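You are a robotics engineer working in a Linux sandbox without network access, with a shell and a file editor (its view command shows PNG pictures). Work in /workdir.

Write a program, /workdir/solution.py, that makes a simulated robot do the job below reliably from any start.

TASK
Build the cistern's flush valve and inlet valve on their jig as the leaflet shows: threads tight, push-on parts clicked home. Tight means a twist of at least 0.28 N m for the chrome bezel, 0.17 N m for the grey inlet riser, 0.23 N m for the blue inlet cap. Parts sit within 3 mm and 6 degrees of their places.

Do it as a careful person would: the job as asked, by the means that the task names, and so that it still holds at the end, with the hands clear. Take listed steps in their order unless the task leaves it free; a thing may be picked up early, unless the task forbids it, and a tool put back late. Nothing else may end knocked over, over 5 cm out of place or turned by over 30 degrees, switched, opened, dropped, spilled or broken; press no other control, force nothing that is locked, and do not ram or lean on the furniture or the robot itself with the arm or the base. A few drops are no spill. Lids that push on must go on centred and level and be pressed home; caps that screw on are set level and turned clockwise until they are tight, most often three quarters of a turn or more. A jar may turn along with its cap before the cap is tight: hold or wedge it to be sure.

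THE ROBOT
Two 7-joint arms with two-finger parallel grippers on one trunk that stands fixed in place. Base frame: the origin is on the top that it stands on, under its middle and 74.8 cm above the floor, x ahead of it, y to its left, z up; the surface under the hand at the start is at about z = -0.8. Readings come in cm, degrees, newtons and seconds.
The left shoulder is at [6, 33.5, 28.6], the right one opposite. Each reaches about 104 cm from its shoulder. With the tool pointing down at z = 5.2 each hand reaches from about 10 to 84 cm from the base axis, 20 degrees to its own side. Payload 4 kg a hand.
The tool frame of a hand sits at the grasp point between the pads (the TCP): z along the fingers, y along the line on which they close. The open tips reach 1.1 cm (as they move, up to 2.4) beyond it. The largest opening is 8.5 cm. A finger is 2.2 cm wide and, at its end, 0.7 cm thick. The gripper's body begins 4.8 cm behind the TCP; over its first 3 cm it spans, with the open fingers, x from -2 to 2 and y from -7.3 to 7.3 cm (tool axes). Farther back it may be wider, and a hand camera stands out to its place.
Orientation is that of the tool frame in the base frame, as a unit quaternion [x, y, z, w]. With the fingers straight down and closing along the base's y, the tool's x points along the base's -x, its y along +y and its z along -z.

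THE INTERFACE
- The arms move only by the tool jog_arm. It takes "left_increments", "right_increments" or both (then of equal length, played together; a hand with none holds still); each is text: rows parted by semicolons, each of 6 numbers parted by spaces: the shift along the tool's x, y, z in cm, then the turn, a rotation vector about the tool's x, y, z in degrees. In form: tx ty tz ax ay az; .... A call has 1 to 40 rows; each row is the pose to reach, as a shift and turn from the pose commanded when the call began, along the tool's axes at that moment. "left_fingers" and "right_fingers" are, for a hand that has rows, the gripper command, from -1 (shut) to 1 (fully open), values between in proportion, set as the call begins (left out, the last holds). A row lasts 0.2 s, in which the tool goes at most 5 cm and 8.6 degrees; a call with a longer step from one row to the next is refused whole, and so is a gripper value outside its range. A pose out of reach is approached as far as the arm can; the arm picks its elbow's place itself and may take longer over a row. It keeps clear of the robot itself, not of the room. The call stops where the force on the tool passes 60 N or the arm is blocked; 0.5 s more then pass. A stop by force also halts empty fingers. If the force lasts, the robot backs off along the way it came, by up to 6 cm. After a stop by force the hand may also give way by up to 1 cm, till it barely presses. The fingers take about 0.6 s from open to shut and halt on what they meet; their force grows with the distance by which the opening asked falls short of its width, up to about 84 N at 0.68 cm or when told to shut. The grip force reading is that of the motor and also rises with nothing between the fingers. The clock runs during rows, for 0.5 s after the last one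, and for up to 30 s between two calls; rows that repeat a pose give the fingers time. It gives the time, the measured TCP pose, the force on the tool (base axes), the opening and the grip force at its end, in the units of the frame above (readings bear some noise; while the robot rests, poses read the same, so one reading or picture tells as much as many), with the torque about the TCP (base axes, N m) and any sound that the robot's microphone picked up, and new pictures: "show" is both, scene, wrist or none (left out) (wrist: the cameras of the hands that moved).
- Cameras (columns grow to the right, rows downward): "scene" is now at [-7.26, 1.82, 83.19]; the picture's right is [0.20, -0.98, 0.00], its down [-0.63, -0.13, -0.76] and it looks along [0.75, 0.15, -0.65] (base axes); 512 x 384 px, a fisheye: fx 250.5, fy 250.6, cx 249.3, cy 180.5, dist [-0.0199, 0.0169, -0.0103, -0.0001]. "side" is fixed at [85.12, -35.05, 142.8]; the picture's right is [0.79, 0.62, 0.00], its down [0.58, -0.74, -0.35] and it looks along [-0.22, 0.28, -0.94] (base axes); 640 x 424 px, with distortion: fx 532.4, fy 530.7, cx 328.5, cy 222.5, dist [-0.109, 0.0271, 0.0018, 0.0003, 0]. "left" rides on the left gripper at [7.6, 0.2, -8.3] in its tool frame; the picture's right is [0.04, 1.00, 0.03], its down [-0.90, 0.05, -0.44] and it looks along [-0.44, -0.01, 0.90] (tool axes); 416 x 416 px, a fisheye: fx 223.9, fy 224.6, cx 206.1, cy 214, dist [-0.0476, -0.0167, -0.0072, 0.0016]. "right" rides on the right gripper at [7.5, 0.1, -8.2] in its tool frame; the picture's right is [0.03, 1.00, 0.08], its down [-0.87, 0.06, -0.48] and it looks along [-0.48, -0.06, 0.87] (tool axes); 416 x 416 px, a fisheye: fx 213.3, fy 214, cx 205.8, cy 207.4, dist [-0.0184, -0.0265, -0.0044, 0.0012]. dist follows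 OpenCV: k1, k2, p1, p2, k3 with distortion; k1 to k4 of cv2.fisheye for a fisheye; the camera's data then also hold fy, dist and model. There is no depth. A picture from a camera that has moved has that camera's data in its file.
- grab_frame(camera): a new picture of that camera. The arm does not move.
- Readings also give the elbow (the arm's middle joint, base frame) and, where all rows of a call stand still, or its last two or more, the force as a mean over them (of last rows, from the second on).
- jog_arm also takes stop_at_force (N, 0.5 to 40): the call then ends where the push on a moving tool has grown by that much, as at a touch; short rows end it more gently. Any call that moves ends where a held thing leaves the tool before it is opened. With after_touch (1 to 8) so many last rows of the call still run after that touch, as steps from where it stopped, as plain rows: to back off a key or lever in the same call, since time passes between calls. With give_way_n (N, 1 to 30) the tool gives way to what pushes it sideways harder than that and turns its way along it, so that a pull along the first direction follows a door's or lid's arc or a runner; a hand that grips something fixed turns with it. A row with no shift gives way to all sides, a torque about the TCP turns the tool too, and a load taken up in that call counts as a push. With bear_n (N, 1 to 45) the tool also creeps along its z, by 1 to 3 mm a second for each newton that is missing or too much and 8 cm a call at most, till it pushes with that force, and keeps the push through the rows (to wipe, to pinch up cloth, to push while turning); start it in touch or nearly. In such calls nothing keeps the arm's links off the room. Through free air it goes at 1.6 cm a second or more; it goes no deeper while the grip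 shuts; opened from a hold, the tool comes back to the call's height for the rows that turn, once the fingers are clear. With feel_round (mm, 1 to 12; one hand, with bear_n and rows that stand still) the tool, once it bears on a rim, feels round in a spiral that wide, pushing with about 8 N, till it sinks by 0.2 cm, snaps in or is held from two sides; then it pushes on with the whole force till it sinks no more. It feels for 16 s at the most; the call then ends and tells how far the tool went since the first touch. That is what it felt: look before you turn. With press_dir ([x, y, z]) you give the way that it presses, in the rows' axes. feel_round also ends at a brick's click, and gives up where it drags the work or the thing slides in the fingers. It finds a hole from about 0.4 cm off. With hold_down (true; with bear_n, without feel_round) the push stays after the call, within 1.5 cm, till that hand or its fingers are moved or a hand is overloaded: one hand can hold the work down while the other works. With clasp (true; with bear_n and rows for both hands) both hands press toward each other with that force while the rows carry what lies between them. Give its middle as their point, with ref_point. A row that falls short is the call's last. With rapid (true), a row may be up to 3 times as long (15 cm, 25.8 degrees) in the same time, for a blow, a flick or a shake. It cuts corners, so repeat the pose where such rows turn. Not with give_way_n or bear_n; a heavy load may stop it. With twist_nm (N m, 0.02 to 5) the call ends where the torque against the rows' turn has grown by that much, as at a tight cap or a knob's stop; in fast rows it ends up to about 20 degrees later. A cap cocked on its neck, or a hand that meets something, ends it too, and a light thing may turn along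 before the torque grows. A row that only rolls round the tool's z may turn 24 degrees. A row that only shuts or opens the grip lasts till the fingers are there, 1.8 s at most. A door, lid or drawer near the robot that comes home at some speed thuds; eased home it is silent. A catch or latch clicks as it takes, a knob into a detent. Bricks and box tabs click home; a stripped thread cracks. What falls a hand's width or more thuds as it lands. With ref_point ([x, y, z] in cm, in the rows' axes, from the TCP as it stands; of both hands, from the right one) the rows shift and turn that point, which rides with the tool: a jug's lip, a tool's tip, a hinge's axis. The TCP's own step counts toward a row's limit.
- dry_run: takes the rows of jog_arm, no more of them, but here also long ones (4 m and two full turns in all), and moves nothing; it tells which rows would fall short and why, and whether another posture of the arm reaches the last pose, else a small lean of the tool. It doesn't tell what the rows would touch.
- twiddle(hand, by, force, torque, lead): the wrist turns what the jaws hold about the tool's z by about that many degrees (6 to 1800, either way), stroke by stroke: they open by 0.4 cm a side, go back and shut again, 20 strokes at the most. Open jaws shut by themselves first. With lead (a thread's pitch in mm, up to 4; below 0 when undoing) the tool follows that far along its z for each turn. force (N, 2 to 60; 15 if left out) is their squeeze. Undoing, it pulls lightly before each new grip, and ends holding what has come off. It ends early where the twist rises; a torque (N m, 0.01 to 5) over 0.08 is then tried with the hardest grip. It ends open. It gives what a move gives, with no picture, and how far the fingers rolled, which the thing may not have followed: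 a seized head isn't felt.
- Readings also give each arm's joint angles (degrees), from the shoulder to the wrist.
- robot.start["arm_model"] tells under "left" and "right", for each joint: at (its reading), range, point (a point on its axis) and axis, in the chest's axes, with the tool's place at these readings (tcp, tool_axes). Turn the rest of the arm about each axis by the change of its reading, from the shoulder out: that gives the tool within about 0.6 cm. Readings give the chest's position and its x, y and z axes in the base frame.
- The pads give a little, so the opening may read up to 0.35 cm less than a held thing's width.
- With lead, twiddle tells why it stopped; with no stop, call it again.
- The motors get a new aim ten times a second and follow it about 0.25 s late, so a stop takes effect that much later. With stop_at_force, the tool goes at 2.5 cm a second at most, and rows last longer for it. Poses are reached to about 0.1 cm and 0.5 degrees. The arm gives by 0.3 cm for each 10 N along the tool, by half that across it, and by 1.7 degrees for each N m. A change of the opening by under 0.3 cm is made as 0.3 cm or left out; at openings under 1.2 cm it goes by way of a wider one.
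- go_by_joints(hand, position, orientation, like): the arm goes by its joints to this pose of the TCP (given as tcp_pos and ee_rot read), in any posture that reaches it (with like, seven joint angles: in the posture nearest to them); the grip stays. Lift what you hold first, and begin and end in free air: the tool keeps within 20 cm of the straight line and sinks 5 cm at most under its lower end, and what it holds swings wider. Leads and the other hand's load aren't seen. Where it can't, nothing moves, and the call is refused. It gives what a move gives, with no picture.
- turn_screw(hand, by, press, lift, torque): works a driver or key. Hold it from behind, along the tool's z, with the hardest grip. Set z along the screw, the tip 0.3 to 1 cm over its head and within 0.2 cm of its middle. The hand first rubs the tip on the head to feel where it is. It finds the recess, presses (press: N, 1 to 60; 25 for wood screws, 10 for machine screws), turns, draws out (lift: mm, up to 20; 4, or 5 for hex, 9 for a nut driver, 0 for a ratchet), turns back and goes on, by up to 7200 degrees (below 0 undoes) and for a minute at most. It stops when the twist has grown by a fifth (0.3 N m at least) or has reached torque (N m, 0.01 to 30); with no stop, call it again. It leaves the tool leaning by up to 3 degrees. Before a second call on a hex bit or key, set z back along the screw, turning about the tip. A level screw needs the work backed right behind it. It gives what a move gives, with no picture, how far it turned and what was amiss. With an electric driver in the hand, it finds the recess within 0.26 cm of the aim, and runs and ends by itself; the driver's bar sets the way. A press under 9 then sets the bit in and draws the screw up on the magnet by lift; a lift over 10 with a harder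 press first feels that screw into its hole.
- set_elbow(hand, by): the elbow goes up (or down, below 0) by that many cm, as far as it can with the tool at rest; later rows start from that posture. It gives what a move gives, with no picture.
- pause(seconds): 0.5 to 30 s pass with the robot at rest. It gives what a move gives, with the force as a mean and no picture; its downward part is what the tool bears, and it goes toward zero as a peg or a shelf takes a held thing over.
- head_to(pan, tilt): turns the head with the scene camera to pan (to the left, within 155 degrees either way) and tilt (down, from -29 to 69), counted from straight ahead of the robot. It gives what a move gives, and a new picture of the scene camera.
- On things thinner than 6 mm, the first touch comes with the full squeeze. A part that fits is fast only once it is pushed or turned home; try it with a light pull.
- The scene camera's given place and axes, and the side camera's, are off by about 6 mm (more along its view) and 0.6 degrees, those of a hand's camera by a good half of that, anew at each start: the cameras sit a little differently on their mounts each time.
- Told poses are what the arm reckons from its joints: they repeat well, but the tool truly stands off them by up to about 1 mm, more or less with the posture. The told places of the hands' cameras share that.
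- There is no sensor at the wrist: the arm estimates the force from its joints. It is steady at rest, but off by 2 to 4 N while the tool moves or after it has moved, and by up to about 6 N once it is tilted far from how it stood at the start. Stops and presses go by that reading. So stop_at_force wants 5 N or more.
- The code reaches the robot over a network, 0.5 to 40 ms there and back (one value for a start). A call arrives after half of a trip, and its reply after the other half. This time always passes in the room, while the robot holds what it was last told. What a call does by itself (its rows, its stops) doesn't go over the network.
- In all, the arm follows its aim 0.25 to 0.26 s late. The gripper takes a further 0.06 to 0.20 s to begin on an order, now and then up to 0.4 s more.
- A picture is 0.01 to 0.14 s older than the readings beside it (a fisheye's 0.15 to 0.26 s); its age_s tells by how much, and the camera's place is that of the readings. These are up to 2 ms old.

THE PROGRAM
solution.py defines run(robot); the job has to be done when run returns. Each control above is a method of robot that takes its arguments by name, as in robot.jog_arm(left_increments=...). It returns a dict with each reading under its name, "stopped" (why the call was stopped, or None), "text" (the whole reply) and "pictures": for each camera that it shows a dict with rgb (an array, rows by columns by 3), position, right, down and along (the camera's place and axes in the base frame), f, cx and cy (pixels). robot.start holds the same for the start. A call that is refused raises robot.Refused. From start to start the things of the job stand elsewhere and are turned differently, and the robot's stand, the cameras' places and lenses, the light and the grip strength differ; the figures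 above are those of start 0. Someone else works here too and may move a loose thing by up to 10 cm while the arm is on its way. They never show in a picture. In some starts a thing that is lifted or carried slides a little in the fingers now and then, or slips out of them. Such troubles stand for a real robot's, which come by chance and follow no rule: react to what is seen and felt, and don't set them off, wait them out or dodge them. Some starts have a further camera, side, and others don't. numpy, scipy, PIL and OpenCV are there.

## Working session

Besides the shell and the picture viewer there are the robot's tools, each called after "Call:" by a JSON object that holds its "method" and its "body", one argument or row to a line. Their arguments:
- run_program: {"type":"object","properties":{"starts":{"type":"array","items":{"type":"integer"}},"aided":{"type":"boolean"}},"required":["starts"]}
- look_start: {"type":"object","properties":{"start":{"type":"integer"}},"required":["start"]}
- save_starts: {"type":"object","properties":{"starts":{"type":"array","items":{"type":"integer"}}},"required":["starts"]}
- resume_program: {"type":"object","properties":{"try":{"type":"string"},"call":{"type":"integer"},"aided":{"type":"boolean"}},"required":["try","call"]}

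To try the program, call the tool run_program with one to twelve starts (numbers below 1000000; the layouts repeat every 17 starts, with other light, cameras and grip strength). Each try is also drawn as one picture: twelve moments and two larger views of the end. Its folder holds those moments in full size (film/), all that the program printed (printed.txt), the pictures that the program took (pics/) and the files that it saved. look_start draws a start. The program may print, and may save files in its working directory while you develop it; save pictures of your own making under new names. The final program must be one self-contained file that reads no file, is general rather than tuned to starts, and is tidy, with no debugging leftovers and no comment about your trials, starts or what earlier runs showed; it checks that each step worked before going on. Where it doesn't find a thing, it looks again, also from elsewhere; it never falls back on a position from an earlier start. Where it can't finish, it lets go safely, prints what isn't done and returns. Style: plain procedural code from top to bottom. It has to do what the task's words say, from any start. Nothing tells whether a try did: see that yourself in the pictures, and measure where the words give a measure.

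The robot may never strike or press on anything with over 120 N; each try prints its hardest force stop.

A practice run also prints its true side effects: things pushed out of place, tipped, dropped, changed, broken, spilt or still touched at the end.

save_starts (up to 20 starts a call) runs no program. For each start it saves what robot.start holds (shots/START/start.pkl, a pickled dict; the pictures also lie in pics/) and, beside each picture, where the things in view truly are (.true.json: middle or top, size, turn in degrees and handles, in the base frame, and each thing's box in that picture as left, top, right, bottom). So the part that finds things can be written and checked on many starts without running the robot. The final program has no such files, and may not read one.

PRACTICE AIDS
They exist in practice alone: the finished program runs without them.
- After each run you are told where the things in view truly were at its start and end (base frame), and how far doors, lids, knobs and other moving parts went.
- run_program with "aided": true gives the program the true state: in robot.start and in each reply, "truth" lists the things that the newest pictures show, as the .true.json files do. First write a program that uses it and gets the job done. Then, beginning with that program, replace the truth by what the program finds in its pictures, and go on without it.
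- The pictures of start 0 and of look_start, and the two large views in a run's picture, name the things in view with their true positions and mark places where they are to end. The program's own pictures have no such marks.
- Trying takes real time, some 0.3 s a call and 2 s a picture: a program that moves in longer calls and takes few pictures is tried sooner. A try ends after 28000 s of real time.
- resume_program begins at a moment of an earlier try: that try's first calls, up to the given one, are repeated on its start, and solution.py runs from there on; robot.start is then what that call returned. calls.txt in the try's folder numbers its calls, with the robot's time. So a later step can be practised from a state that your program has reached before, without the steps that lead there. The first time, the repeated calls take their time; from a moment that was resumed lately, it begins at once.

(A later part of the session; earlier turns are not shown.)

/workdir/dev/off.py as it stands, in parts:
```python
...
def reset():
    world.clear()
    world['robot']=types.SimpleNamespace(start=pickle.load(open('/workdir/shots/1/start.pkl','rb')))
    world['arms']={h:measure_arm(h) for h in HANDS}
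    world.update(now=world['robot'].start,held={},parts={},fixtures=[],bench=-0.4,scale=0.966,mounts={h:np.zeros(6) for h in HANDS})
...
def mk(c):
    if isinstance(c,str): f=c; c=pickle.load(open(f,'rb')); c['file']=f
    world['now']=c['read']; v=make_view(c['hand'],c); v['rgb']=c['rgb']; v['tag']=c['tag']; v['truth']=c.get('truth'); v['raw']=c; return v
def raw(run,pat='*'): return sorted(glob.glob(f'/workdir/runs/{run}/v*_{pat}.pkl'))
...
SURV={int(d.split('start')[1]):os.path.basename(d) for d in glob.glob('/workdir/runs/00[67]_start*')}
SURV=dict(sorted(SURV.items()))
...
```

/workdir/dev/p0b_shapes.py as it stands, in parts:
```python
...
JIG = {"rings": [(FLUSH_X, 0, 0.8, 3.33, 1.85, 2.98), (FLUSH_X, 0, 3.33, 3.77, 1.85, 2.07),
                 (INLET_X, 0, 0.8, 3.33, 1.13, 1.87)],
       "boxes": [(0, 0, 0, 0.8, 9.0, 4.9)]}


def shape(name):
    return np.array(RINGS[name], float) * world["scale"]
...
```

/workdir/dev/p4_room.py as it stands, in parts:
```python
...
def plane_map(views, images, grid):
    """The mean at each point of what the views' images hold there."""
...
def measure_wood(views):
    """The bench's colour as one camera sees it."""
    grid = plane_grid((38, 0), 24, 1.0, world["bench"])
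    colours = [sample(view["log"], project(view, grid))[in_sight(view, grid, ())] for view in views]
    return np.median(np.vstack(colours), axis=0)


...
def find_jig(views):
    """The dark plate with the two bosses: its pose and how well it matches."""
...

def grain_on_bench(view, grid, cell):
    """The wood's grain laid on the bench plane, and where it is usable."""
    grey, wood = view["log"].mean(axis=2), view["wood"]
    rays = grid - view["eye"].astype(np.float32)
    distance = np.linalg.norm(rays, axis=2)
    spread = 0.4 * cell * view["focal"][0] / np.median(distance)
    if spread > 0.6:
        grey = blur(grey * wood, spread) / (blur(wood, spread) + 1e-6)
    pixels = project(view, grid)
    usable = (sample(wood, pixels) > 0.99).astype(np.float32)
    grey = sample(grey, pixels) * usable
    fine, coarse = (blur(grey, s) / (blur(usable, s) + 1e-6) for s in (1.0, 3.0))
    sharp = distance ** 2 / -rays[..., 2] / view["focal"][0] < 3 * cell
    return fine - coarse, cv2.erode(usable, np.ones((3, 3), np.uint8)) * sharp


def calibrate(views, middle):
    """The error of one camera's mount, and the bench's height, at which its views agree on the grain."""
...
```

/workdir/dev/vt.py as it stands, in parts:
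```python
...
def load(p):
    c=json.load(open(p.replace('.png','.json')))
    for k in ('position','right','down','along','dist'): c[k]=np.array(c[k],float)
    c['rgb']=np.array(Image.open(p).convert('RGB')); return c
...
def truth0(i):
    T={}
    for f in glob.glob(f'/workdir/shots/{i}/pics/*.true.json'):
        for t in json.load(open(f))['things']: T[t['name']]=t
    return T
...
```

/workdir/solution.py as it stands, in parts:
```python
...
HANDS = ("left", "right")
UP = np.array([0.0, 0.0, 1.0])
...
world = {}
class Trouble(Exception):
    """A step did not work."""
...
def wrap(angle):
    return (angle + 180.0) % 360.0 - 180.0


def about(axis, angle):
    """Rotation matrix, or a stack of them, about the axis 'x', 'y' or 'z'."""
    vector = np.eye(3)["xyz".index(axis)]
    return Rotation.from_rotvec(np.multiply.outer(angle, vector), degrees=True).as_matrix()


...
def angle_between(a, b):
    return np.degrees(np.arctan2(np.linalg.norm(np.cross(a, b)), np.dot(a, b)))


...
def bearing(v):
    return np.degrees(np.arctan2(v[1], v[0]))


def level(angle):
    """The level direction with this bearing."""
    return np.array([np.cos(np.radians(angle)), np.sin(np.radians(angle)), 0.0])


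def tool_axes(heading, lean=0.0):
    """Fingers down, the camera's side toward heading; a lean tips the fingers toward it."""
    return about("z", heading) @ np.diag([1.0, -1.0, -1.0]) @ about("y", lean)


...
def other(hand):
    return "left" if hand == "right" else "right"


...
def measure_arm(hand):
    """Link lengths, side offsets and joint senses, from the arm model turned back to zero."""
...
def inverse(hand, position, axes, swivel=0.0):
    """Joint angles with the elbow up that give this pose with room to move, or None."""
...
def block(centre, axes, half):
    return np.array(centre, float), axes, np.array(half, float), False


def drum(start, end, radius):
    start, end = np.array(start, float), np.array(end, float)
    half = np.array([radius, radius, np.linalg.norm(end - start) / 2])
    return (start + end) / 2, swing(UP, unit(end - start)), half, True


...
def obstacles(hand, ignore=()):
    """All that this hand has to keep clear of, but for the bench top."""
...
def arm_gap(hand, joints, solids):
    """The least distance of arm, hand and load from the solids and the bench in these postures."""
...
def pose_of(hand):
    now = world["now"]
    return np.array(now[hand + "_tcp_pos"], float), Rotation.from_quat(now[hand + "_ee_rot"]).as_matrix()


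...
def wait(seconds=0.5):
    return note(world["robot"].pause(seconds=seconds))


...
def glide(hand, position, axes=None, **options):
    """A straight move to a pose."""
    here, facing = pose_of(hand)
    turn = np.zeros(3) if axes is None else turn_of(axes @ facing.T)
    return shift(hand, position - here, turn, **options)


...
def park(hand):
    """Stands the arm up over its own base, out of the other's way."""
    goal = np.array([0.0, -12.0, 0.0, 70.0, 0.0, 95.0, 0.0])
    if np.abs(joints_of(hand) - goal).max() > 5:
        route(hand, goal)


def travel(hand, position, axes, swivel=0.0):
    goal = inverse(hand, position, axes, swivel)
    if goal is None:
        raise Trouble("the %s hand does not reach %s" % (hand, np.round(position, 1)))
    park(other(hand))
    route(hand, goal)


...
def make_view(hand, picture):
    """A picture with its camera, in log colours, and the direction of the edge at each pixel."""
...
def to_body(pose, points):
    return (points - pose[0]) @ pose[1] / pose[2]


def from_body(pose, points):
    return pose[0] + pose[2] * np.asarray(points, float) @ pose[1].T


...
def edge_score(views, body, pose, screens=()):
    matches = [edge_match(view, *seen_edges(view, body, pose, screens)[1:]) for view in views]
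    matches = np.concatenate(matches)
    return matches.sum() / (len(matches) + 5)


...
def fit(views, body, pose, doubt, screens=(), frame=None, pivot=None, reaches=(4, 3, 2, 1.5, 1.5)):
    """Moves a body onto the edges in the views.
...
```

View /tmp/t.png

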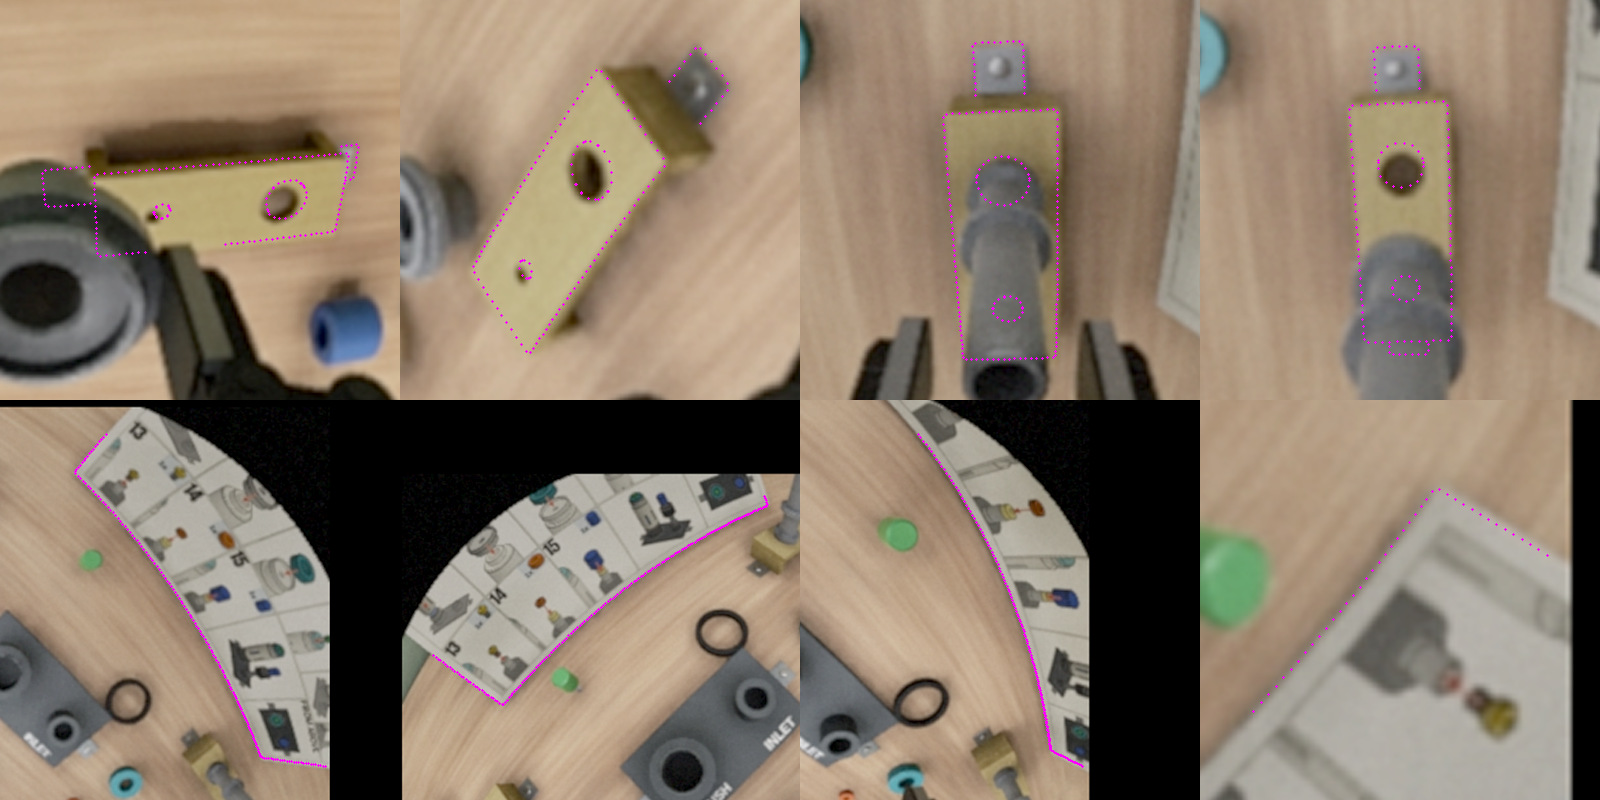

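```bash
cd /workdir && python3 - <<'E'
s=open('dev/p0b_shapes.py').read()
s=s.replace('''       "boxes": [(0, 0, 0, 0.8, 9.0, 4.9)]}
''','''       "boxes": [(0, 0, 0, 0.8, 9.0, 4.9)]}
RACK = {"rings": [], "boxes": [(0, 0, 0, 3.25, 6.35, 2.3), (0, 0, 0, 0.2, 8.7, 1.1)]}
SHEET = {"rings": [], "boxes": [(0, 15.2, -0.3, 0, 21.0, 15.2)]}
''')
open('dev/p0b_shapes.py','w').write(s)
s=open('dev/p4_room.py').read()
s=s.replace('''def grain_on_bench(''','''def find_leaflet(views, jig):
    """The sheet that leans behind the jig: where paper lies within its border and wood without."""
    def border(inset):
        points = [(x, inset, 0) for x in np.linspace(-19, 19, 8)]
        return points + [(side * (21 - inset), y, 0) for side in (-1, 1) for y in (2, 6, 10, 14)]

    points = np.array(border(1.0) + border(-1.0)) @ about("x", 60).T
    origins = jig[0] + np.array(list(itertools.product(range(-18, 19), range(11, 28), [0.2]))) @ jig[1].T
    paper = [np.clip((world["wood"][v["hand"]] - v["log"]) @ np.float32([1, 0, -1]) / 0.3, 0, 1) for v in views]
    best_score, best = -np.inf, None
    for yaw, size in itertools.product(range(-15, 16, 3), (0.92, 0.98, 1.04, 1.1)):
        axes = jig[1] @ about("z", yaw)
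        found = plane_map(views, paper, origins[:, None] + size * points @ axes.T)
        scores = found[:, :16].mean(axis=1) - found[:, 16:].mean(axis=1)
        if scores.max() > best_score:
            best_score, best = scores.max(), (origins[np.argmax(scores)], axes @ about("x", 60), size)
    return fit(views, SHEET, best, (1, 1, 0.1, 1, 1, 2, 0.03), reaches=(5, 4, 3, 2))


def find_rack(views, jig, side):
    """The rack that is screwed down beside the jig on this side."""
    guess = (jig[0] + jig[1] @ [25.0 * side, 10.5, 0], jig[1], jig[2])
    return fit(views, RACK, guess, (0.3, 0.3, 0, 0, 0, 0.5, 0))


def solids_of(body, pose):
    solids = [drum(from_body(pose, [x, y, low]), from_body(pose, [x, y, high]), outer * pose[2])
              for x, y, low, high, _, outer in body["rings"]]
    for x, y, low, high, half_x, half_y in body["boxes"]:
        half = np.array([half_x, half_y, (high - low) / 2]) * pose[2]
        solids.append(block(from_body(pose, [x, y, (low + high) / 2]), pose[1], half))
    return solids


def map_room(views, jig):
    """Notes all that stays where it is. The jig stands square in the middle of the bench."""
    sheet, racks = find_leaflet(views, jig), [find_rack(views, jig, side) for side in (-1, 1)]
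    world.update(jig=jig, racks=racks, scale=jig[2])
    world["screens"] = [(JIG, jig), (SHEET, sheet)] + [(RACK, rack) for rack in racks]
    solids = [solid for body, pose in world["screens"] for solid in solids_of(body, pose)]
    solids += [block(pose[0], pose[1], np.array([half, 1.1, 0.5]) * pose[2])
               for pose, half in zip([jig] + racks, (11.4, 8.7, 8.7))]
    stand = (sheet[0], about("z", bearing(sheet[1][:, 0])), sheet[2])
    solids += [block(from_body(stand, [0, 20 - half, 0]), stand[1], np.array([21, half, high]) * sheet[2])
               for half, high in ((8, 6), (5, 16), (2.5, 26))]
    solids += [block(jig[0] + jig[1] @ middle, jig[1], half) for middle, half in
               (([0, 52, 0], [99, 10, 200]), ([75, 0, 0], [10, 99, 200]), ([-80, 0, 0], [10, 99, 30]))]
    world["fixtures"] = solids


def grain_on_bench(''')
s+='''def overview(hand):
    """Pictures of the whole bench from high above."""
    side, views = (1 if hand == "left" else -1), []
    for x, y, heading, lean in ((34, 34, 75, 20), (54, 22, 0, 35), (52, 4, -70, 30), (26, 12, -150, 20)):
        travel(hand, np.array([x, side * y, 34.0]), tool_axes(side * heading, lean))
        views.append(look(hand))
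    return views


def close_ups(hand, spot):
    """Pictures of a spot from several sides, as near as there is room."""
    outward, views = bearing(spot - world["arms"][hand]["shoulder"]), []
    for heading, lean in ((-135, 20), (-45, 0), (45, 20), (135, 0)):
        for distance, share in itertools.product((14, 17, 20, 24, 28), (1, 0)):
            axes = tool_axes(outward + heading, share * lean)
            posture = inverse(hand, spot - distance * axes[:, 2], axes)
            if posture is not None and arm_gap(hand, posture, obstacles(hand)) > 1.0:
                travel(hand, spot - distance * axes[:, 2], axes)
                views.append(look(hand))
                break
    return views


def survey():
    """Looks the bench over, calibrates both hand cameras on it and maps it. Returns the pictures."""
    world["fixtures"] = [block([60, 0, 0], np.eye(3), [42, 70, 29.5])]
    for hand in HANDS:
        glide(hand, np.r_[pose_of(hand)[0][:2], 40.0])
    views = {hand: overview(hand) for hand in HANDS}
    world["wood"] = {hand: measure_wood(views[hand]) for hand in HANDS}
    jig = find_jig(views["left"] + views["right"])
    map_room(views["left"] + views["right"], jig)
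    world["fixtures"] += [block([45, 0, 0], np.eye(3), [60, 70, 10.5])]
    world["fixtures"] += [block(rack[0], rack[1], [6, 2, 16]) for rack in world["racks"]]
    heights = []
    for hand in reversed(HANDS):
        park(other(hand))
        views[hand] += close_ups(hand, jig[0])
        world["mounts"][hand], height = calibrate(views[hand], jig[0])
        heights.append(height)
    world["bench"] = np.mean(heights)
    views = views["left"] + views["right"]
    jig = fit(views, JIG, (np.r_[jig[0][:2], world["bench"]], jig[1], jig[2]),
              (0.5, 0.5, 0, 0, 0, 2, 0.02), reaches=(6, 4, 3, 2, 1.5, 1.5))
    if edge_score(views, JIG, jig) < 0.3:
        raise Trouble("the jig was not found")
    map_room(views, jig)
    return views


'''
open('dev/p4_room.py','w').write(s)
E
cat > dev/dbg.py <<'E'
import pickle, sys, time
N=[0]
def look(h, tag=None):
    tag = tag or sys._getframe(1).f_code.co_name.replace('_','')+'-'+world.get('step','')
    wait()
    r = world['robot'].grab_frame(camera=h)
    c = dict(r['pictures'][h]); c['hand'] = h; c['tag'] = tag; c['truth'] = r.get('truth')
    c['read'] = {k: v for k, v in world['now'].items() if k not in ('pictures', 'text', 'truth')}
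    c['world'] = {k: v for k, v in world.items() if k not in ('robot', 'now', 'views')}
    pickle.dump(c, open('v%03d_%s.pkl' % (N[0], tag), 'wb')); N[0] += 1
    v=make_view(h,c); v['truth']={t['name']:t for t in (c['truth'] or [])}
    return v
snap=look
FULL={'gasket':'black base gasket','seat':'grey valve seat','seal':'red flush seal','tube':'white overflow tube','float':'blue float','tower':'white valve tower','bezel':'chrome bezel','ring':'teal ring button','button':'green centre button','riser':'grey inlet riser','cup':'black float cup','filter':'yellow inlet filter','diaphragm':'orange diaphragm','cap':'blue inlet cap'}
np.set_printoptions(precision=2,suppress=True,linewidth=170)
E
cat > dev/e6.py <<'E'
def run(robot):
    world.update(robot=robot, now=robot.start, held={}, parts={}, bench=-0.4, scale=0.97, mounts={h:np.zeros(6) for h in HANDS})
    world['arms']={h:measure_arm(h) for h in HANDS}
    V=survey()
    print(len(V),world['mounts'],round(world['bench'],2),round(world['scale'],3),world['jig'][0],round(edge_score(V,JIG,world['jig']),2),round(time.process_time()))
    pickle.dump({k: v for k, v in world.items() if k not in ('robot', 'now')},open('world.pkl','wb'))
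E
cat dev/p[0-9]*.py dev/dbg.py dev/e6.py > solution.py
cat > /tmp/a.py <<'E'
exec(open('/workdir/dev/off.py').read())
J=pickle.load(open('/workdir/dev/jig007.pkl','rb'))
for i,d in SURV.items():
    reset(); V=[mk(f) for f in raw(d,'survey')]; t=time.time()
    world['wood']={h:measure_wood([v for v in V if v['hand']==h]) for h in HANDS}
    map_room(V,J[i]); L=truth0(i)['leaflet']; sh=world['screens'][1][1]
    tr=np.array(L['centre'])-level(L['yaw']+90)*L['size'][1]/2
    print(i,(sh[0]-tr)[:2],round(wrap(bearing(sh[1][:,0])-L['yaw']),1),round(sh[2]*42-L['size'][0],1),round(angle_between(sh[1][:,2],UP),1),[to_body(J[i][:2]+(1,),r[0])[:2] for r in world['racks']],round(time.time()-t,1))
E
python3 /tmp/a.py
```

```text
0 [-0.44  0.08] -1.1 -0.6 60.6 [array([-24.91,  10.52]), array([25.14, 10.37])] 0.3
2 [ 0.06 -0.42] 0.6 0.8 60.6 [array([-24.83,  10.96]), array([25.11, 10.13])] 0.3
3 [0.05 0.15] -0.9 1.5 60.4 [array([-24.98,  10.13]), array([25.22, 10.67])] 0.3
4 [0.04 0.06] 0.2 0.1 59.9 [array([-25.15,  10.47]), array([25.05, 10.62])] 0.3
6 [-0.    0.05] 0.3 0.2 60.4 [array([-24.92,  10.37]), array([25.16, 10.57])] 0.3
9 [0.15 0.02] -0.4 0.6 60.1 [array([-25.14,  10.19]), array([25.1 , 10.56])] 0.4
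10 [ 0.26 -0.21] -1.0 -0.2 59.6 [array([-24.75,  10.3 ]), array([24.87, 10.26])] 0.3
11 [ 0.54 -0.86] 0.7 -0.3 60.4 [array([-24.95,  10.43]), array([25.03, 10.53])] 0.3
12 [ 0.05 -0.02] -0.1 -0.1 60.5 [array([-24.89,  10.79]), array([25.21, 10.02])] 0.4
13 [0.01 0.13] 0.1 0.1 60.4 [array([-25.09,  10.42]), array([25.13, 10.41])] 0.3
15 [-0.12 -0.15] 0.5 0.4 60.1 [array([-25.08,  10.43]), array([24.93, 11.05])] 0.3
16 [-0.46  0.47] -0.6 0.9 60.0 [array([-24.83,  10.6 ]), array([25.12, 10.5 ])] 0.4
17 [-0.11  0.04] -0.4 -0.1 59.7 [array([-24.96,  10.47]), array([25.09, 10.46])] 0.4
```

Call:
{"method": "run_program", "body": {
  "starts": [0,1,2,4,5,7,8,10,13,14,15,16],
  "aided": true
}}

```text
start 0: the program ran to its end; ended at 156 s after 69 calls; force stops 0; side effects: none; picture: runs/010_start0/film.png
truly, at the start (base frame, cm): black base gasket middle [36.0, -11.6, -0.5]; red flush seal middle [46.4, 11.6, -0.5]; white overflow tube middle [37.0, 3.8, 4.2], turned -126.0 degrees; blue float middle [20.7, -8.1, 0.9], turned 81.0 degrees; green centre button middle [63.5, 12.8, 0.1], turned -71.0 degrees; black float cup middle [69.4, 12.6, 1.1], turned -52.0 degrees; yellow inlet filter middle [62.4, -7.1, 0.8], turned 159.0 degrees; orange diaphragm middle [76.2, -6.3, -0.4], turned 134.0 degrees; grey valve seat middle [47.5, -6.6, 1.3], turned -80.0 degrees; white valve tower middle [15.6, 8.8, 2.0], turned 21.0 degrees; chrome bezel middle [96.5, 20.6, 0.2], turned 35.0 degrees; teal ring button middle [52.8, -14.4, -0.1], turned -126.0 degrees; grey inlet riser middle [79.1, 17.9, 7.5], turned 4.0 degrees; blue inlet cap middle [77.9, 4.1, 0.8], turned 86.0 degrees; leaflet middle [59.6, 33.1, 12.4], turned 10.0 degrees
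truly, at the end (base frame, cm): black base gasket middle [36.0, -11.6, -0.5]; red flush seal middle [46.4, 11.6, -0.5]; white overflow tube middle [37.0, 3.8, 4.2], turned -126.0 degrees; blue float middle [20.7, -8.1, 0.9], turned 81.0 degrees; green centre button middle [63.5, 12.8, 0.1], turned -71.0 degrees; black float cup middle [69.4, 12.6, 1.1], turned -52.0 degrees; yellow inlet filter middle [62.4, -7.1, 0.8], turned 159.0 degrees; orange diaphragm middle [76.2, -6.3, -0.4], turned 134.0 degrees; grey valve seat middle [47.5, -6.6, 1.3], turned -80.0 degrees; white valve tower middle [15.6, 8.8, 2.0], turned 21.0 degrees; chrome bezel middle [96.5, 20.6, 0.2], turned 35.0 degrees; teal ring button middle [52.8, -14.4, -0.1], turned -126.0 degrees; grey inlet riser middle [79.1, 17.9, 7.5], turned 4.0 degrees; blue inlet cap middle [77.9, 4.1, 0.8], turned 86.0 degrees; leaflet middle [59.6, 33.1, 12.4], turned 10.0 degrees
16 {'left': array([ 0.13, -0.51,  0.53, -0.28,  0.3 , -0.  ]), 'right': array([-0.06,  0.14, -0.35, -0.27, -0.28, -0.84])} -0.81 0.97 [57.84  5.88 -0.81] 0.77 7

start 1: the program ran to its end; ended at 155 s after 68 calls; force stops 0; side effects: none; picture: runs/010_start1/film.png
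truly, at the start (base frame, cm): black base gasket middle [38.3, -13.7, -0.4]; red flush seal middle [16.2, 26.5, -0.4]; white overflow tube middle [21.9, 10.9, 4.1], turned -35.0 degrees; blue float middle [30.4, 25.8, 0.9], turned -93.0 degrees; green centre button middle [43.8, 1.0, 1.5], turned 151.0 degrees; black float cup middle [17.2, -6.6, 1.1], turned 90.0 degrees; yellow inlet filter middle [26.2, -32.0, 0.7], turned 76.0 degrees; orange diaphragm middle [25.0, -20.6, -0.4], turned 47.0 degrees; grey valve seat middle [45.3, 28.1, 1.3], turned -49.0 degrees; white valve tower middle [28.5, 41.2, 1.9], turned -47.0 degrees; chrome bezel middle [45.4, 39.2, 0.2], turned 86.0 degrees; teal ring button middle [32.1, -22.1, -0.1], turned 90.0 degrees; grey inlet riser middle [42.4, -27.4, 7.2], turned -86.0 degrees; blue inlet cap middle [13.8, -18.6, 0.7], turned 144.0 degrees; leaflet middle [60.0, -12.4, 12.9], turned -90.0 degrees
truly, at the end (base frame, cm): black base gasket middle [38.3, -13.7, -0.4]; red flush seal middle [16.2, 26.5, -0.4]; white overflow tube middle [21.9, 10.9, 4.1], turned -35.0 degrees; blue float middle [30.4, 25.8, 0.9], turned -93.0 degrees; green centre button middle [43.8, 1.0, 1.5], turned 151.0 degrees; black float cup middle [17.2, -6.6, 1.1], turned 90.0 degrees; yellow inlet filter middle [26.2, -32.0, 0.7], turned 76.0 degrees; orange diaphragm middle [25.0, -20.6, -0.4], turned 47.0 degrees; grey valve seat middle [45.3, 28.1, 1.3], turned -49.0 degrees; white valve tower middle [28.5, 41.2, 1.9], turned -47.0 degrees; chrome bezel middle [45.4, 39.2, 0.2], turned 86.0 degrees; teal ring button middle [32.1, -22.1, -0.1], turned 90.0 degrees; grey inlet riser middle [42.4, -27.4, 7.2], turned -86.0 degrees; blue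 inlet cap middle [13.8, -18.6, 0.7], turned 144.0 degrees; leaflet middle [60.0, -12.4, 12.9], turned -90.0 degrees
16 {'left': array([ 0.08, -0.01, -0.3 , -0.09,  0.29, -0.7 ]), 'right': array([ 0.  , -0.43, -0.21, -0.1 ,  0.16, -0.  ])} -0.67 0.931 [30.52 -5.91 -0.67] 0.75 7

start 2: the program ran to its end; ended at 153 s after 67 calls; force stops 0; side effects: none; picture: runs/010_start2/film.png
truly, at the start (base frame, cm): black base gasket middle [56.8, 12.3, -0.2]; red flush seal middle [72.2, 18.2, -0.2]; white overflow tube middle [40.6, -8.2, 4.6], turned -113.0 degrees; blue float middle [76.2, -16.0, 1.2], turned 132.0 degrees; green centre button middle [45.6, 0.4, 2.7], turned -165.0 degrees; black float cup middle [57.4, -11.6, 1.4], turned -170.0 degrees; yellow inlet filter middle [35.8, 3.3, 1.0], turned -97.0 degrees; orange diaphragm middle [30.3, -3.1, -0.1], turned 90.0 degrees; grey valve seat middle [45.8, 13.9, 1.6], turned 9.0 degrees; white valve tower middle [73.0, 27.0, 2.3], turned 148.0 degrees; chrome bezel middle [85.0, -3.2, 0.5], turned -59.0 degrees; teal ring button middle [34.4, 22.4, 0.2], turned -13.0 degrees; grey inlet riser middle [27.4, -13.5, 7.9], turned -176.0 degrees; blue inlet cap middle [18.1, 20.4, 1.0], turned -69.0 degrees; leaflet middle [42.8, -30.9, 12.7], turned -176.0 degrees
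truly, at the end (base frame, cm): black base gasket middle [56.8, 12.3, -0.2]; red flush seal middle [72.2, 18.2, -0.2]; white overflow tube middle [40.6, -8.2, 4.6], turned -113.0 degrees; blue float middle [76.2, -16.0, 1.2], turned 132.0 degrees; green centre button middle [45.6, 0.4, 2.7], turned -165.0 degrees; black float cup middle [57.4, -11.6, 1.4], turned -170.0 degrees; yellow inlet filter middle [35.8, 3.3, 1.0], turned -97.0 degrees; orange diaphragm middle [30.3, -3.1, -0.1], turned 90.0 degrees; grey valve seat middle [45.8, 13.9, 1.6], turned 9.0 degrees; white valve tower middle [73.0, 27.0, 2.3], turned 148.0 degrees; chrome bezel middle [85.0, -3.2, 0.5], turned -59.0 degrees; teal ring button middle [34.4, 22.4, 0.2], turned -13.0 degrees; grey inlet riser middle [27.4, -13.5, 7.9], turned -176.0 degrees; blue inlet cap middle [18.1, 20.4, 1.0], turned -69.0 degrees; leaflet middle [42.8, -30.9, 12.7], turned -176.0 degrees
16 {'left': array([-0.14,  0.37, -0.53, -0.15,  0.3 , -0.06]), 'right': array([-0.39,  0.37, -0.43, -0.03,  0.39, -0.08])} -0.44 0.994 [48.71 -1.52 -0.44] 0.71 6

start 4: the program ran to its end; ended at 154 s after 67 calls; force stops 0; side effects: none; picture: runs/010_start4/film.png
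truly, at the start (base frame, cm): black base gasket middle [41.1, -25.6, 0.1]; red flush seal middle [55.8, -18.9, 0.1]; white overflow tube middle [47.7, -24.5, 4.8], turned 7.0 degrees; blue float middle [66.6, 3.0, 1.5], turned -180.0 degrees; green centre button middle [58.4, -8.3, 2.2], turned -15.0 degrees; black float cup middle [23.8, -1.4, 1.7], turned -108.0 degrees; yellow inlet filter middle [30.4, -7.2, 1.3], turned -89.0 degrees; orange diaphragm middle [20.0, -28.6, 0.1], turned 151.0 degrees; grey valve seat middle [69.1, -11.4, 1.9], turned 135.0 degrees; white valve tower middle [48.0, -1.0, 2.6], turned 73.0 degrees; chrome bezel middle [88.3, -21.1, 0.8], turned 37.0 degrees; teal ring button middle [33.8, 3.2, 0.4], turned -177.0 degrees; grey inlet riser middle [19.0, -16.7, 8.2], turned 167.0 degrees; blue inlet cap middle [16.1, -5.4, 1.3], turned 72.0 degrees; leaflet middle [45.0, -41.4, 12.6], turned 168.0 degrees
truly, at the end (base frame, cm): black base gasket middle [41.1, -25.6, 0.1]; red flush seal middle [55.8, -18.9, 0.1]; white overflow tube middle [47.7, -24.5, 4.8], turned 7.0 degrees; blue float middle [66.6, 3.0, 1.5], turned -180.0 degrees; green centre button middle [58.4, -8.3, 2.2], turned -15.0 degrees; black float cup middle [23.8, -1.4, 1.7], turned -108.0 degrees; yellow inlet filter middle [30.4, -7.2, 1.3], turned -89.0 degrees; orange diaphragm middle [20.0, -28.6, 0.1], turned 151.0 degrees; grey valve seat middle [69.1, -11.4, 1.9], turned 135.0 degrees; white valve tower middle [48.0, -1.0, 2.6], turned 73.0 degrees; chrome bezel middle [88.3, -21.1, 0.8], turned 37.0 degrees; teal ring button middle [33.8, 3.2, 0.4], turned -177.0 degrees; grey inlet riser middle [19.0, -16.7, 8.2], turned 167.0 degrees; blue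 inlet cap middle [16.1, -5.4, 1.3], turned 72.0 degrees; leaflet middle [45.0, -41.4, 12.6], turned 168.0 degrees
16 {'left': array([ 0.  , -0.2 ,  0.29, -0.15,  0.07, -0.39]), 'right': array([ 0.2 ,  0.5 , -0.21,  0.33, -0.15, -0.18])} -0.17 0.989 [ 42.85 -11.25  -0.17] 0.75 7

start 5: the program ran to its end; ended at 153 s after 67 calls; force stops 0; side effects: none; picture: runs/010_start5/film.png
truly, at the start (base frame, cm): black base gasket middle [66.5, 0.8, -0.1]; red flush seal middle [54.0, -24.7, -0.1]; white overflow tube middle [71.5, -18.0, 4.6], turned -35.0 degrees; blue float middle [84.0, -4.0, 1.2], turned -142.0 degrees; green centre button middle [34.0, -19.8, 1.9], turned 64.0 degrees; black float cup middle [18.6, -0.6, 1.4], turned 173.0 degrees; yellow inlet filter middle [19.9, 5.4, 1.1], turned 122.0 degrees; orange diaphragm middle [4.5, -9.6, -0.1], turned 178.0 degrees; grey valve seat middle [81.6, -14.5, 1.6], turned -111.0 degrees; white valve tower middle [55.2, 4.7, 2.3], turned 108.0 degrees; chrome bezel middle [62.0, -16.5, 0.6], turned -64.0 degrees; teal ring button middle [44.6, 2.2, 0.2], turned 173.0 degrees; grey inlet riser middle [21.5, -19.1, 7.9], turned 169.0 degrees; blue inlet cap middle [34.2, -0.6, 1.1], turned 37.0 degrees; leaflet middle [43.1, -39.7, 13.8], turned 174.0 degrees
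truly, at the end (base frame, cm): black base gasket middle [66.5, 0.8, -0.1]; red flush seal middle [54.0, -24.7, -0.1]; white overflow tube middle [71.5, -18.0, 4.6], turned -35.0 degrees; blue float middle [84.0, -4.0, 1.2], turned -142.0 degrees; green centre button middle [34.0, -19.8, 1.9], turned 64.0 degrees; black float cup middle [18.6, -0.6, 1.4], turned 173.0 degrees; yellow inlet filter middle [19.9, 5.4, 1.1], turned 122.0 degrees; orange diaphragm middle [4.5, -9.6, -0.1], turned 178.0 degrees; grey valve seat middle [81.6, -14.5, 1.6], turned -111.0 degrees; white valve tower middle [55.2, 4.7, 2.3], turned 108.0 degrees; chrome bezel middle [62.0, -16.5, 0.6], turned -64.0 degrees; teal ring button middle [44.6, 2.2, 0.2], turned 173.0 degrees; grey inlet riser middle [21.5, -19.1, 7.9], turned 169.0 degrees; blue inlet cap middle [34.2, -0.6, 1.1], turned 37.0 degrees; leaflet middle [43.1, -39.7, 13.8], turned 174.0 degrees
16 {'left': array([-0.03,  0.32,  0.13,  0.42,  0.08, -0.06]), 'right': array([-0.22, -0.05, -0.71,  0.07, -0.07,  0.36])} -0.28 0.972 [ 45.07 -12.88  -0.28] 0.74 6

start 7: the program ran to its end; ended at 156 s after 69 calls; force stops 0; side effects: none; picture: runs/010_start7/film.png
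truly, at the start (base frame, cm): black base gasket middle [37.8, -21.1, 0.1]; red flush seal middle [58.4, 14.9, 0.1]; white overflow tube middle [23.6, -7.3, 4.7], turned -5.0 degrees; blue float middle [28.3, 28.3, 1.4], turned -5.0 degrees; green centre button middle [61.5, -0.2, 2.1], turned 109.0 degrees; black float cup middle [59.5, -10.0, 1.6], turned 84.0 degrees; yellow inlet filter middle [78.7, 25.9, 1.3], turned 1.0 degrees; orange diaphragm middle [82.4, -3.7, 0.1], turned 27.0 degrees; grey valve seat middle [42.6, 5.8, 1.8], turned 150.0 degrees; white valve tower middle [26.9, 6.5, 2.5], turned 168.0 degrees; chrome bezel middle [9.3, -11.0, 0.8], turned 171.0 degrees; teal ring button middle [72.5, -2.1, 0.4], turned -124.0 degrees; grey inlet riser middle [76.5, 19.9, 7.9], turned 5.0 degrees; blue inlet cap middle [88.2, 34.1, 1.3], turned -154.0 degrees; leaflet middle [53.7, 35.6, 12.5], turned 5.0 degrees
truly, at the end (base frame, cm): black base gasket middle [37.8, -21.1, 0.1]; red flush seal middle [58.4, 14.9, 0.1]; white overflow tube middle [23.6, -7.3, 4.7], turned -5.0 degrees; blue float middle [28.3, 28.3, 1.4], turned -5.0 degrees; green centre button middle [61.5, -0.2, 2.1], turned 109.0 degrees; black float cup middle [59.5, -10.0, 1.6], turned 84.0 degrees; yellow inlet filter middle [78.7, 25.9, 1.3], turned 1.0 degrees; orange diaphragm middle [82.4, -3.7, 0.1], turned 27.0 degrees; grey valve seat middle [42.6, 5.8, 1.8], turned 150.0 degrees; white valve tower middle [26.9, 6.5, 2.5], turned 168.0 degrees; chrome bezel middle [9.3, -11.0, 0.8], turned 171.0 degrees; teal ring button middle [72.5, -2.1, 0.4], turned -124.0 degrees; grey inlet riser middle [76.5, 19.9, 7.9], turned 5.0 degrees; blue inlet cap middle [88.2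, 34.1, 1.3], turned -154.0 degrees; leaflet middle [53.7, 35.6, 12.5], turned 5.0 degrees
16 {'left': array([ 0.27,  0.11, -0.  ,  0.02,  0.12, -0.  ]), 'right': array([-0.11,  0.24, -0.39,  0.08,  0.09, -0.49])} -0.16 0.956 [55.32  7.65 -0.16] 0.76 6

start 8: the program ran to its end; ended at 155 s after 67 calls; force stops 0; side effects: none; picture: runs/010_start8/film.png
truly, at the start (base frame, cm): black base gasket middle [55.9, -11.6, -0.1]; red flush seal middle [43.3, -14.5, -0.1]; white overflow tube middle [14.5, -10.5, 4.5], turned 115.0 degrees; blue float middle [27.8, 16.9, 1.2], turned -158.0 degrees; green centre button middle [59.0, 9.8, 1.9], turned -89.0 degrees; black float cup middle [65.3, 14.0, 1.4], turned -139.0 degrees; yellow inlet filter middle [78.2, -3.3, 1.1], turned -149.0 degrees; orange diaphragm middle [81.2, -7.9, -0.1], turned -127.0 degrees; grey valve seat middle [62.9, -8.6, 1.6], turned -167.0 degrees; white valve tower middle [21.4, -14.1, 2.3], turned 163.0 degrees; chrome bezel middle [11.8, -3.0, 0.5], turned 50.0 degrees; teal ring button middle [73.0, -4.8, 0.2], turned -135.0 degrees; grey inlet riser middle [80.2, 11.4, 7.7], turned -1.0 degrees; blue inlet cap middle [70.4, 6.1, 1.1], turned 7.0 degrees; leaflet middle [57.5, 29.7, 13.7], turned 0.0 degrees
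truly, at the end (base frame, cm): black base gasket middle [55.9, -11.6, -0.1]; red flush seal middle [43.3, -14.5, -0.1]; white overflow tube middle [14.5, -10.5, 4.5], turned 115.0 degrees; blue float middle [27.8, 16.9, 1.2], turned -158.0 degrees; green centre button middle [59.0, 9.8, 1.9], turned -89.0 degrees; black float cup middle [65.3, 14.0, 1.4], turned -139.0 degrees; yellow inlet filter middle [78.2, -3.3, 1.1], turned -149.0 degrees; orange diaphragm middle [81.2, -7.9, -0.1], turned -127.0 degrees; grey valve seat middle [62.9, -8.6, 1.6], turned -167.0 degrees; white valve tower middle [21.4, -14.1, 2.3], turned 163.0 degrees; chrome bezel middle [11.8, -3.0, 0.5], turned 50.0 degrees; teal ring button middle [73.0, -4.8, 0.2], turned -135.0 degrees; grey inlet riser middle [80.2, 11.4, 7.7], turned -1.0 degrees; blue inlet cap middle [70.4, 6.1, 1.1], turned 7.0 degrees; leaflet middle [57.5, 29.7, 13.7], turned 0.0 degrees
16 {'left': array([-0.52,  0.01, -0.3 , -0.18, -0.01, -0.09]), 'right': array([-0.01,  0.24, -0.02,  0.03, -0.09, -0.22])} -0.49 0.954 [57.92  1.08 -0.49] 0.77 6

start 10: the program ran to its end; ended at 155 s after 67 calls; force stops 0; side effects: none; picture: runs/010_start10/film.png
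truly, at the start (base frame, cm): black base gasket middle [50.8, 13.3, 0.1]; red flush seal middle [74.4, -24.2, 0.1]; white overflow tube middle [73.2, -2.1, 4.6], turned -117.0 degrees; blue float middle [95.6, -5.5, 1.4], turned -162.0 degrees; green centre button middle [76.2, 20.8, 2.0], turned 68.0 degrees; black float cup middle [49.0, -15.0, 1.6], turned -62.0 degrees; yellow inlet filter middle [24.7, -19.3, 1.3], turned -84.0 degrees; orange diaphragm middle [45.4, 5.4, 0.1], turned -67.0 degrees; grey valve seat middle [32.7, 8.4, 1.8], turned 22.0 degrees; white valve tower middle [82.1, -4.6, 2.4], turned -52.0 degrees; chrome bezel middle [16.7, -26.0, 0.7], turned -96.0 degrees; teal ring button middle [61.0, -8.0, 0.4], turned 43.0 degrees; grey inlet riser middle [24.1, -13.8, 7.7], turned 180.0 degrees; blue inlet cap middle [36.6, -10.9, 1.3], turned 44.0 degrees; leaflet middle [46.2, -31.3, 13.6], turned 180.0 degrees
truly, at the end (base frame, cm): black base gasket middle [50.8, 13.3, 0.1]; red flush seal middle [74.4, -24.2, 0.1]; white overflow tube middle [73.2, -2.1, 4.6], turned -117.0 degrees; blue float middle [95.6, -5.5, 1.4], turned -162.0 degrees; green centre button middle [76.2, 20.8, 2.0], turned 68.0 degrees; black float cup middle [49.0, -15.0, 1.6], turned -62.0 degrees; yellow inlet filter middle [24.7, -19.3, 1.3], turned -84.0 degrees; orange diaphragm middle [45.4, 5.4, 0.1], turned -67.0 degrees; grey valve seat middle [32.7, 8.4, 1.8], turned 22.0 degrees; white valve tower middle [82.1, -4.6, 2.4], turned -52.0 degrees; chrome bezel middle [16.7, -26.0, 0.7], turned -96.0 degrees; teal ring button middle [61.0, -8.0, 0.4], turned 43.0 degrees; grey inlet riser middle [24.1, -13.8, 7.7], turned 180.0 degrees; blue inlet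 cap middle [36.6, -10.9, 1.3], turned 44.0 degrees; leaflet middle [46.2, -31.3, 13.6], turned 180.0 degrees
16 {'left': array([-0.11, -0.01, -0.25,  0.23,  0.28,  0.09]), 'right': array([-0.16, -0.5 ,  0.03, -0.09, -0.04, -0.19])} -0.22 0.932 [46.35 -3.43 -0.22] 0.79 7

start 13: the program ran to its end; ended at 155 s after 68 calls; force stops 0; side effects: none; picture: runs/010_start13/film.png
truly, at the start (base frame, cm): black base gasket middle [57.3, 7.9, 0.0]; red flush seal middle [48.1, 0.0, 0.0]; white overflow tube middle [55.0, -21.7, 4.6], turned -41.0 degrees; blue float middle [2.2, -10.8, 1.3], turned 167.0 degrees; green centre button middle [65.9, 9.9, 2.0], turned 75.0 degrees; black float cup middle [68.6, -35.4, 1.5], turned 172.0 degrees; yellow inlet filter middle [15.8, -8.8, 0.5], turned 157.0 degrees; orange diaphragm middle [28.3, -1.8, 0.1], turned 136.0 degrees; grey valve seat middle [33.7, -22.8, 1.7], turned -102.0 degrees; white valve tower middle [44.3, -21.2, 2.4], turned 161.0 degrees; chrome bezel middle [82.6, -23.4, 0.7], turned -37.0 degrees; teal ring button middle [16.0, -4.7, 0.3], turned -73.0 degrees; grey inlet riser middle [18.8, -18.2, 7.8], turned 170.0 degrees; blue inlet cap middle [21.4, -13.7, 1.2], turned 122.0 degrees; leaflet middle [41.3, -40.9, 13.0], turned 168.0 degrees
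truly, at the end (base frame, cm): black base gasket middle [57.3, 7.9, 0.0]; red flush seal middle [48.1, 0.0, 0.0]; white overflow tube middle [55.0, -21.7, 4.6], turned -41.0 degrees; blue float middle [2.2, -10.8, 1.3], turned 167.0 degrees; green centre button middle [65.9, 9.9, 2.0], turned 75.0 degrees; black float cup middle [68.6, -35.4, 1.5], turned 172.0 degrees; yellow inlet filter middle [15.8, -8.8, 0.5], turned 157.0 degrees; orange diaphragm middle [28.3, -1.8, 0.1], turned 136.0 degrees; grey valve seat middle [33.7, -22.8, 1.7], turned -102.0 degrees; white valve tower middle [44.3, -21.2, 2.4], turned 161.0 degrees; chrome bezel middle [82.6, -23.4, 0.7], turned -37.0 degrees; teal ring button middle [16.0, -4.7, 0.3], turned -73.0 degrees; grey inlet riser middle [18.8, -18.2, 7.8], turned 170.0 degrees; blue inlet cap middle [21.4, -13.7, 1.2], turned 122.0 degrees; leaflet middle [41.3, -40.9, 13.0], turned 168.0 degrees
16 {'left': array([-0.19, -0.04, -0.08, -0.2 ,  0.21, -0.08]), 'right': array([-0.08, -0.  , -0.07, -0.08,  0.01,  0.27])} -0.2 0.945 [ 42.38 -11.63  -0.2 ] 0.76 6

start 14: the program ran to its end; ended at 157 s after 69 calls; force stops 0; side effects: none; picture: runs/010_start14/film.png
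truly, at the start (base frame, cm): black base gasket middle [34.3, -23.6, -0.4]; red flush seal middle [43.2, 2.9, -0.4]; white overflow tube middle [18.8, -6.7, 4.4], turned 127.0 degrees; blue float middle [10.4, -4.7, 1.0], turned 142.0 degrees; green centre button middle [37.3, -0.9, 1.7], turned -136.0 degrees; black float cup middle [45.6, -16.8, 1.2], turned -84.0 degrees; yellow inlet filter middle [55.0, -26.8, 0.9], turned -84.0 degrees; orange diaphragm middle [53.1, -19.3, -0.3], turned 73.0 degrees; grey valve seat middle [38.9, -15.1, 1.4], turned 115.0 degrees; white valve tower middle [19.5, 19.3, 2.1], turned -179.0 degrees; chrome bezel middle [17.9, 0.5, 0.3], turned -16.0 degrees; teal ring button middle [60.2, -15.9, 0.0], turned -101.0 degrees; grey inlet riser middle [72.4, -4.0, 7.7], turned -14.0 degrees; blue inlet cap middle [67.8, -17.0, 0.9], turned -9.0 degrees; leaflet middle [62.6, 17.8, 11.6], turned -18.0 degrees
truly, at the end (base frame, cm): black base gasket middle [34.3, -23.6, -0.4]; red flush seal middle [43.2, 2.9, -0.4]; white overflow tube middle [18.8, -6.7, 4.4], turned 127.0 degrees; blue float middle [10.4, -4.7, 1.0], turned 142.0 degrees; green centre button middle [37.3, -0.9, 1.7], turned -136.0 degrees; black float cup middle [45.6, -16.8, 1.2], turned -84.0 degrees; yellow inlet filter middle [55.0, -26.8, 0.9], turned -84.0 degrees; orange diaphragm middle [53.1, -19.3, -0.3], turned 73.0 degrees; grey valve seat middle [38.9, -15.1, 1.4], turned 115.0 degrees; white valve tower middle [19.5, 19.3, 2.1], turned -179.0 degrees; chrome bezel middle [17.9, 0.5, 0.3], turned -16.0 degrees; teal ring button middle [60.2, -15.9, 0.0], turned -101.0 degrees; grey inlet riser middle [72.4, -4.0, 7.7], turned -14.0 degrees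; blue inlet cap middle [67.8, -17.0, 0.9], turned -9.0 degrees; leaflet middle [62.6, 17.8, 11.6], turned -18.0 degrees
16 {'left': array([-0.14, -0.1 ,  0.11, -0.01, -0.14, -0.17]), 'right': array([-0.02,  0.31,  0.56, -0.21,  0.14, -0.14])} -0.72 0.98 [48.57 -8.63 -0.72] 0.72 7

start 15: the program ran to its end; ended at 156 s after 67 calls; force stops 0; side effects: none; picture: runs/010_start15/film.png
truly, at the start (base frame, cm): black base gasket middle [68.0, 9.5, -0.1]; red flush seal middle [29.8, 6.9, -0.1]; white overflow tube middle [61.4, -2.0, 4.6], turned -5.0 degrees; blue float middle [32.7, -16.0, 1.3], turned -7.0 degrees; green centre button middle [65.5, 8.9, 2.7], turned 129.0 degrees; black float cup middle [50.1, 4.4, 1.5], turned -84.0 degrees; yellow inlet filter middle [36.4, -1.5, 1.9], turned 162.0 degrees; orange diaphragm middle [64.1, -7.6, -0.1], turned 95.0 degrees; grey valve seat middle [35.3, 12.5, 1.7], turned -119.0 degrees; white valve tower middle [85.4, 6.2, 2.4], turned 75.0 degrees; chrome bezel middle [51.3, -13.0, 0.6], turned -88.0 degrees; teal ring button middle [16.1, 3.7, 0.2], turned -108.0 degrees; grey inlet riser middle [20.7, -14.6, 8.0], turned 178.0 degrees; blue inlet cap middle [14.4, -24.2, 1.1], turned -25.0 degrees; leaflet middle [43.4, -31.3, 12.1], turned 180.0 degrees
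truly, at the end (base frame, cm): black base gasket middle [68.0, 9.5, -0.1]; red flush seal middle [29.8, 6.9, -0.1]; white overflow tube middle [61.4, -2.0, 4.6], turned -5.0 degrees; blue float middle [32.7, -16.0, 1.3], turned -7.0 degrees; green centre button middle [65.5, 8.9, 2.7], turned 129.0 degrees; black float cup middle [50.1, 4.4, 1.5], turned -84.0 degrees; yellow inlet filter middle [36.4, -1.5, 1.9], turned 162.0 degrees; orange diaphragm middle [64.1, -7.6, -0.1], turned 95.0 degrees; grey valve seat middle [35.3, 12.5, 1.7], turned -119.0 degrees; white valve tower middle [85.4, 6.2, 2.4], turned 75.0 degrees; chrome bezel middle [51.3, -13.0, 0.6], turned -88.0 degrees; teal ring button middle [16.1, 3.7, 0.2], turned -108.0 degrees; grey inlet riser middle [20.7, -14.6, 8.0], turned 178.0 degrees; blue inlet cap middle [14.4, -24.2, 1.1], turned -25.0 degrees; leaflet middle [43.4, -31.3, 12.1], turned 180.0 degrees
16 {'left': array([-0.02,  0.23, -0.14, -0.08,  0.33, -0.49]), 'right': array([ 0.17,  0.26, -0.09, -0.32,  0.04, -0.12])} -0.47 0.987 [43.05 -4.68 -0.47] 0.74 7

start 16: the program ran to its end; ended at 173 s after 80 calls; force stops 0; side effects: none; picture: runs/010_start16/film.png
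truly, at the start (base frame, cm): black base gasket middle [10.0, -4.0, -0.2]; red flush seal middle [17.0, -13.5, -0.2]; white overflow tube middle [12.2, 17.5, 4.4], turned -32.0 degrees; blue float middle [24.3, -18.0, 1.1], turned -13.0 degrees; green centre button middle [10.8, 6.1, 1.8], turned 0.0 degrees; black float cup middle [-1.1, 17.4, 1.3], turned 90.0 degrees; yellow inlet filter middle [34.9, -25.7, 1.0], turned 53.0 degrees; orange diaphragm middle [39.2, -26.9, -0.2], turned -28.0 degrees; grey valve seat middle [51.8, -5.9, 1.5], turned 55.0 degrees; white valve tower middle [20.5, 1.9, 2.2], turned 49.0 degrees; chrome bezel middle [33.2, 5.6, 0.4], turned -72.0 degrees; teal ring button middle [42.3, -1.7, 0.1], turned -56.0 degrees; grey inlet riser middle [60.7, -16.2, 7.6], turned -38.0 degrees; blue inlet cap middle [31.5, -33.8, 1.0], turned 31.0 degrees; leaflet middle [64.7, 6.3, 11.9], turned -38.0 degrees
truly, at the end (base frame, cm): black base gasket middle [10.0, -4.0, -0.2]; red flush seal middle [17.0, -13.5, -0.2]; white overflow tube middle [12.2, 17.5, 4.4], turned -32.0 degrees; blue float middle [24.3, -18.0, 1.1], turned -13.0 degrees; green centre button middle [10.8, 6.1, 1.8], turned 0.0 degrees; black float cup middle [-1.1, 17.4, 1.3], turned 90.0 degrees; yellow inlet filter middle [34.9, -25.7, 1.0], turned 53.0 degrees; orange diaphragm middle [39.2, -26.9, -0.2], turned -28.0 degrees; grey valve seat middle [51.8, -5.9, 1.5], turned 55.0 degrees; white valve tower middle [20.5, 1.9, 2.2], turned 49.0 degrees; chrome bezel middle [33.2, 5.6, 0.4], turned -72.0 degrees; teal ring button middle [42.3, -1.7, 0.1], turned -56.0 degrees; grey inlet riser middle [60.7, -16.2, 7.6], turned -38.0 degrees; blue inlet cap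 middle [31.5, -33.8, 1.0], turned 31.0 degrees; leaflet middle [64.7, 6.3, 11.9], turned -38.0 degrees
16 {'left': array([-0.58, -0.25,  0.26,  0.14,  0.01, -0.23]), 'right': array([-0.16, -0.13,  0.48,  0.09,  0.1 , -0.01])} -0.62 0.958 [ 36.73 -10.94  -0.62] 0.76 6
```

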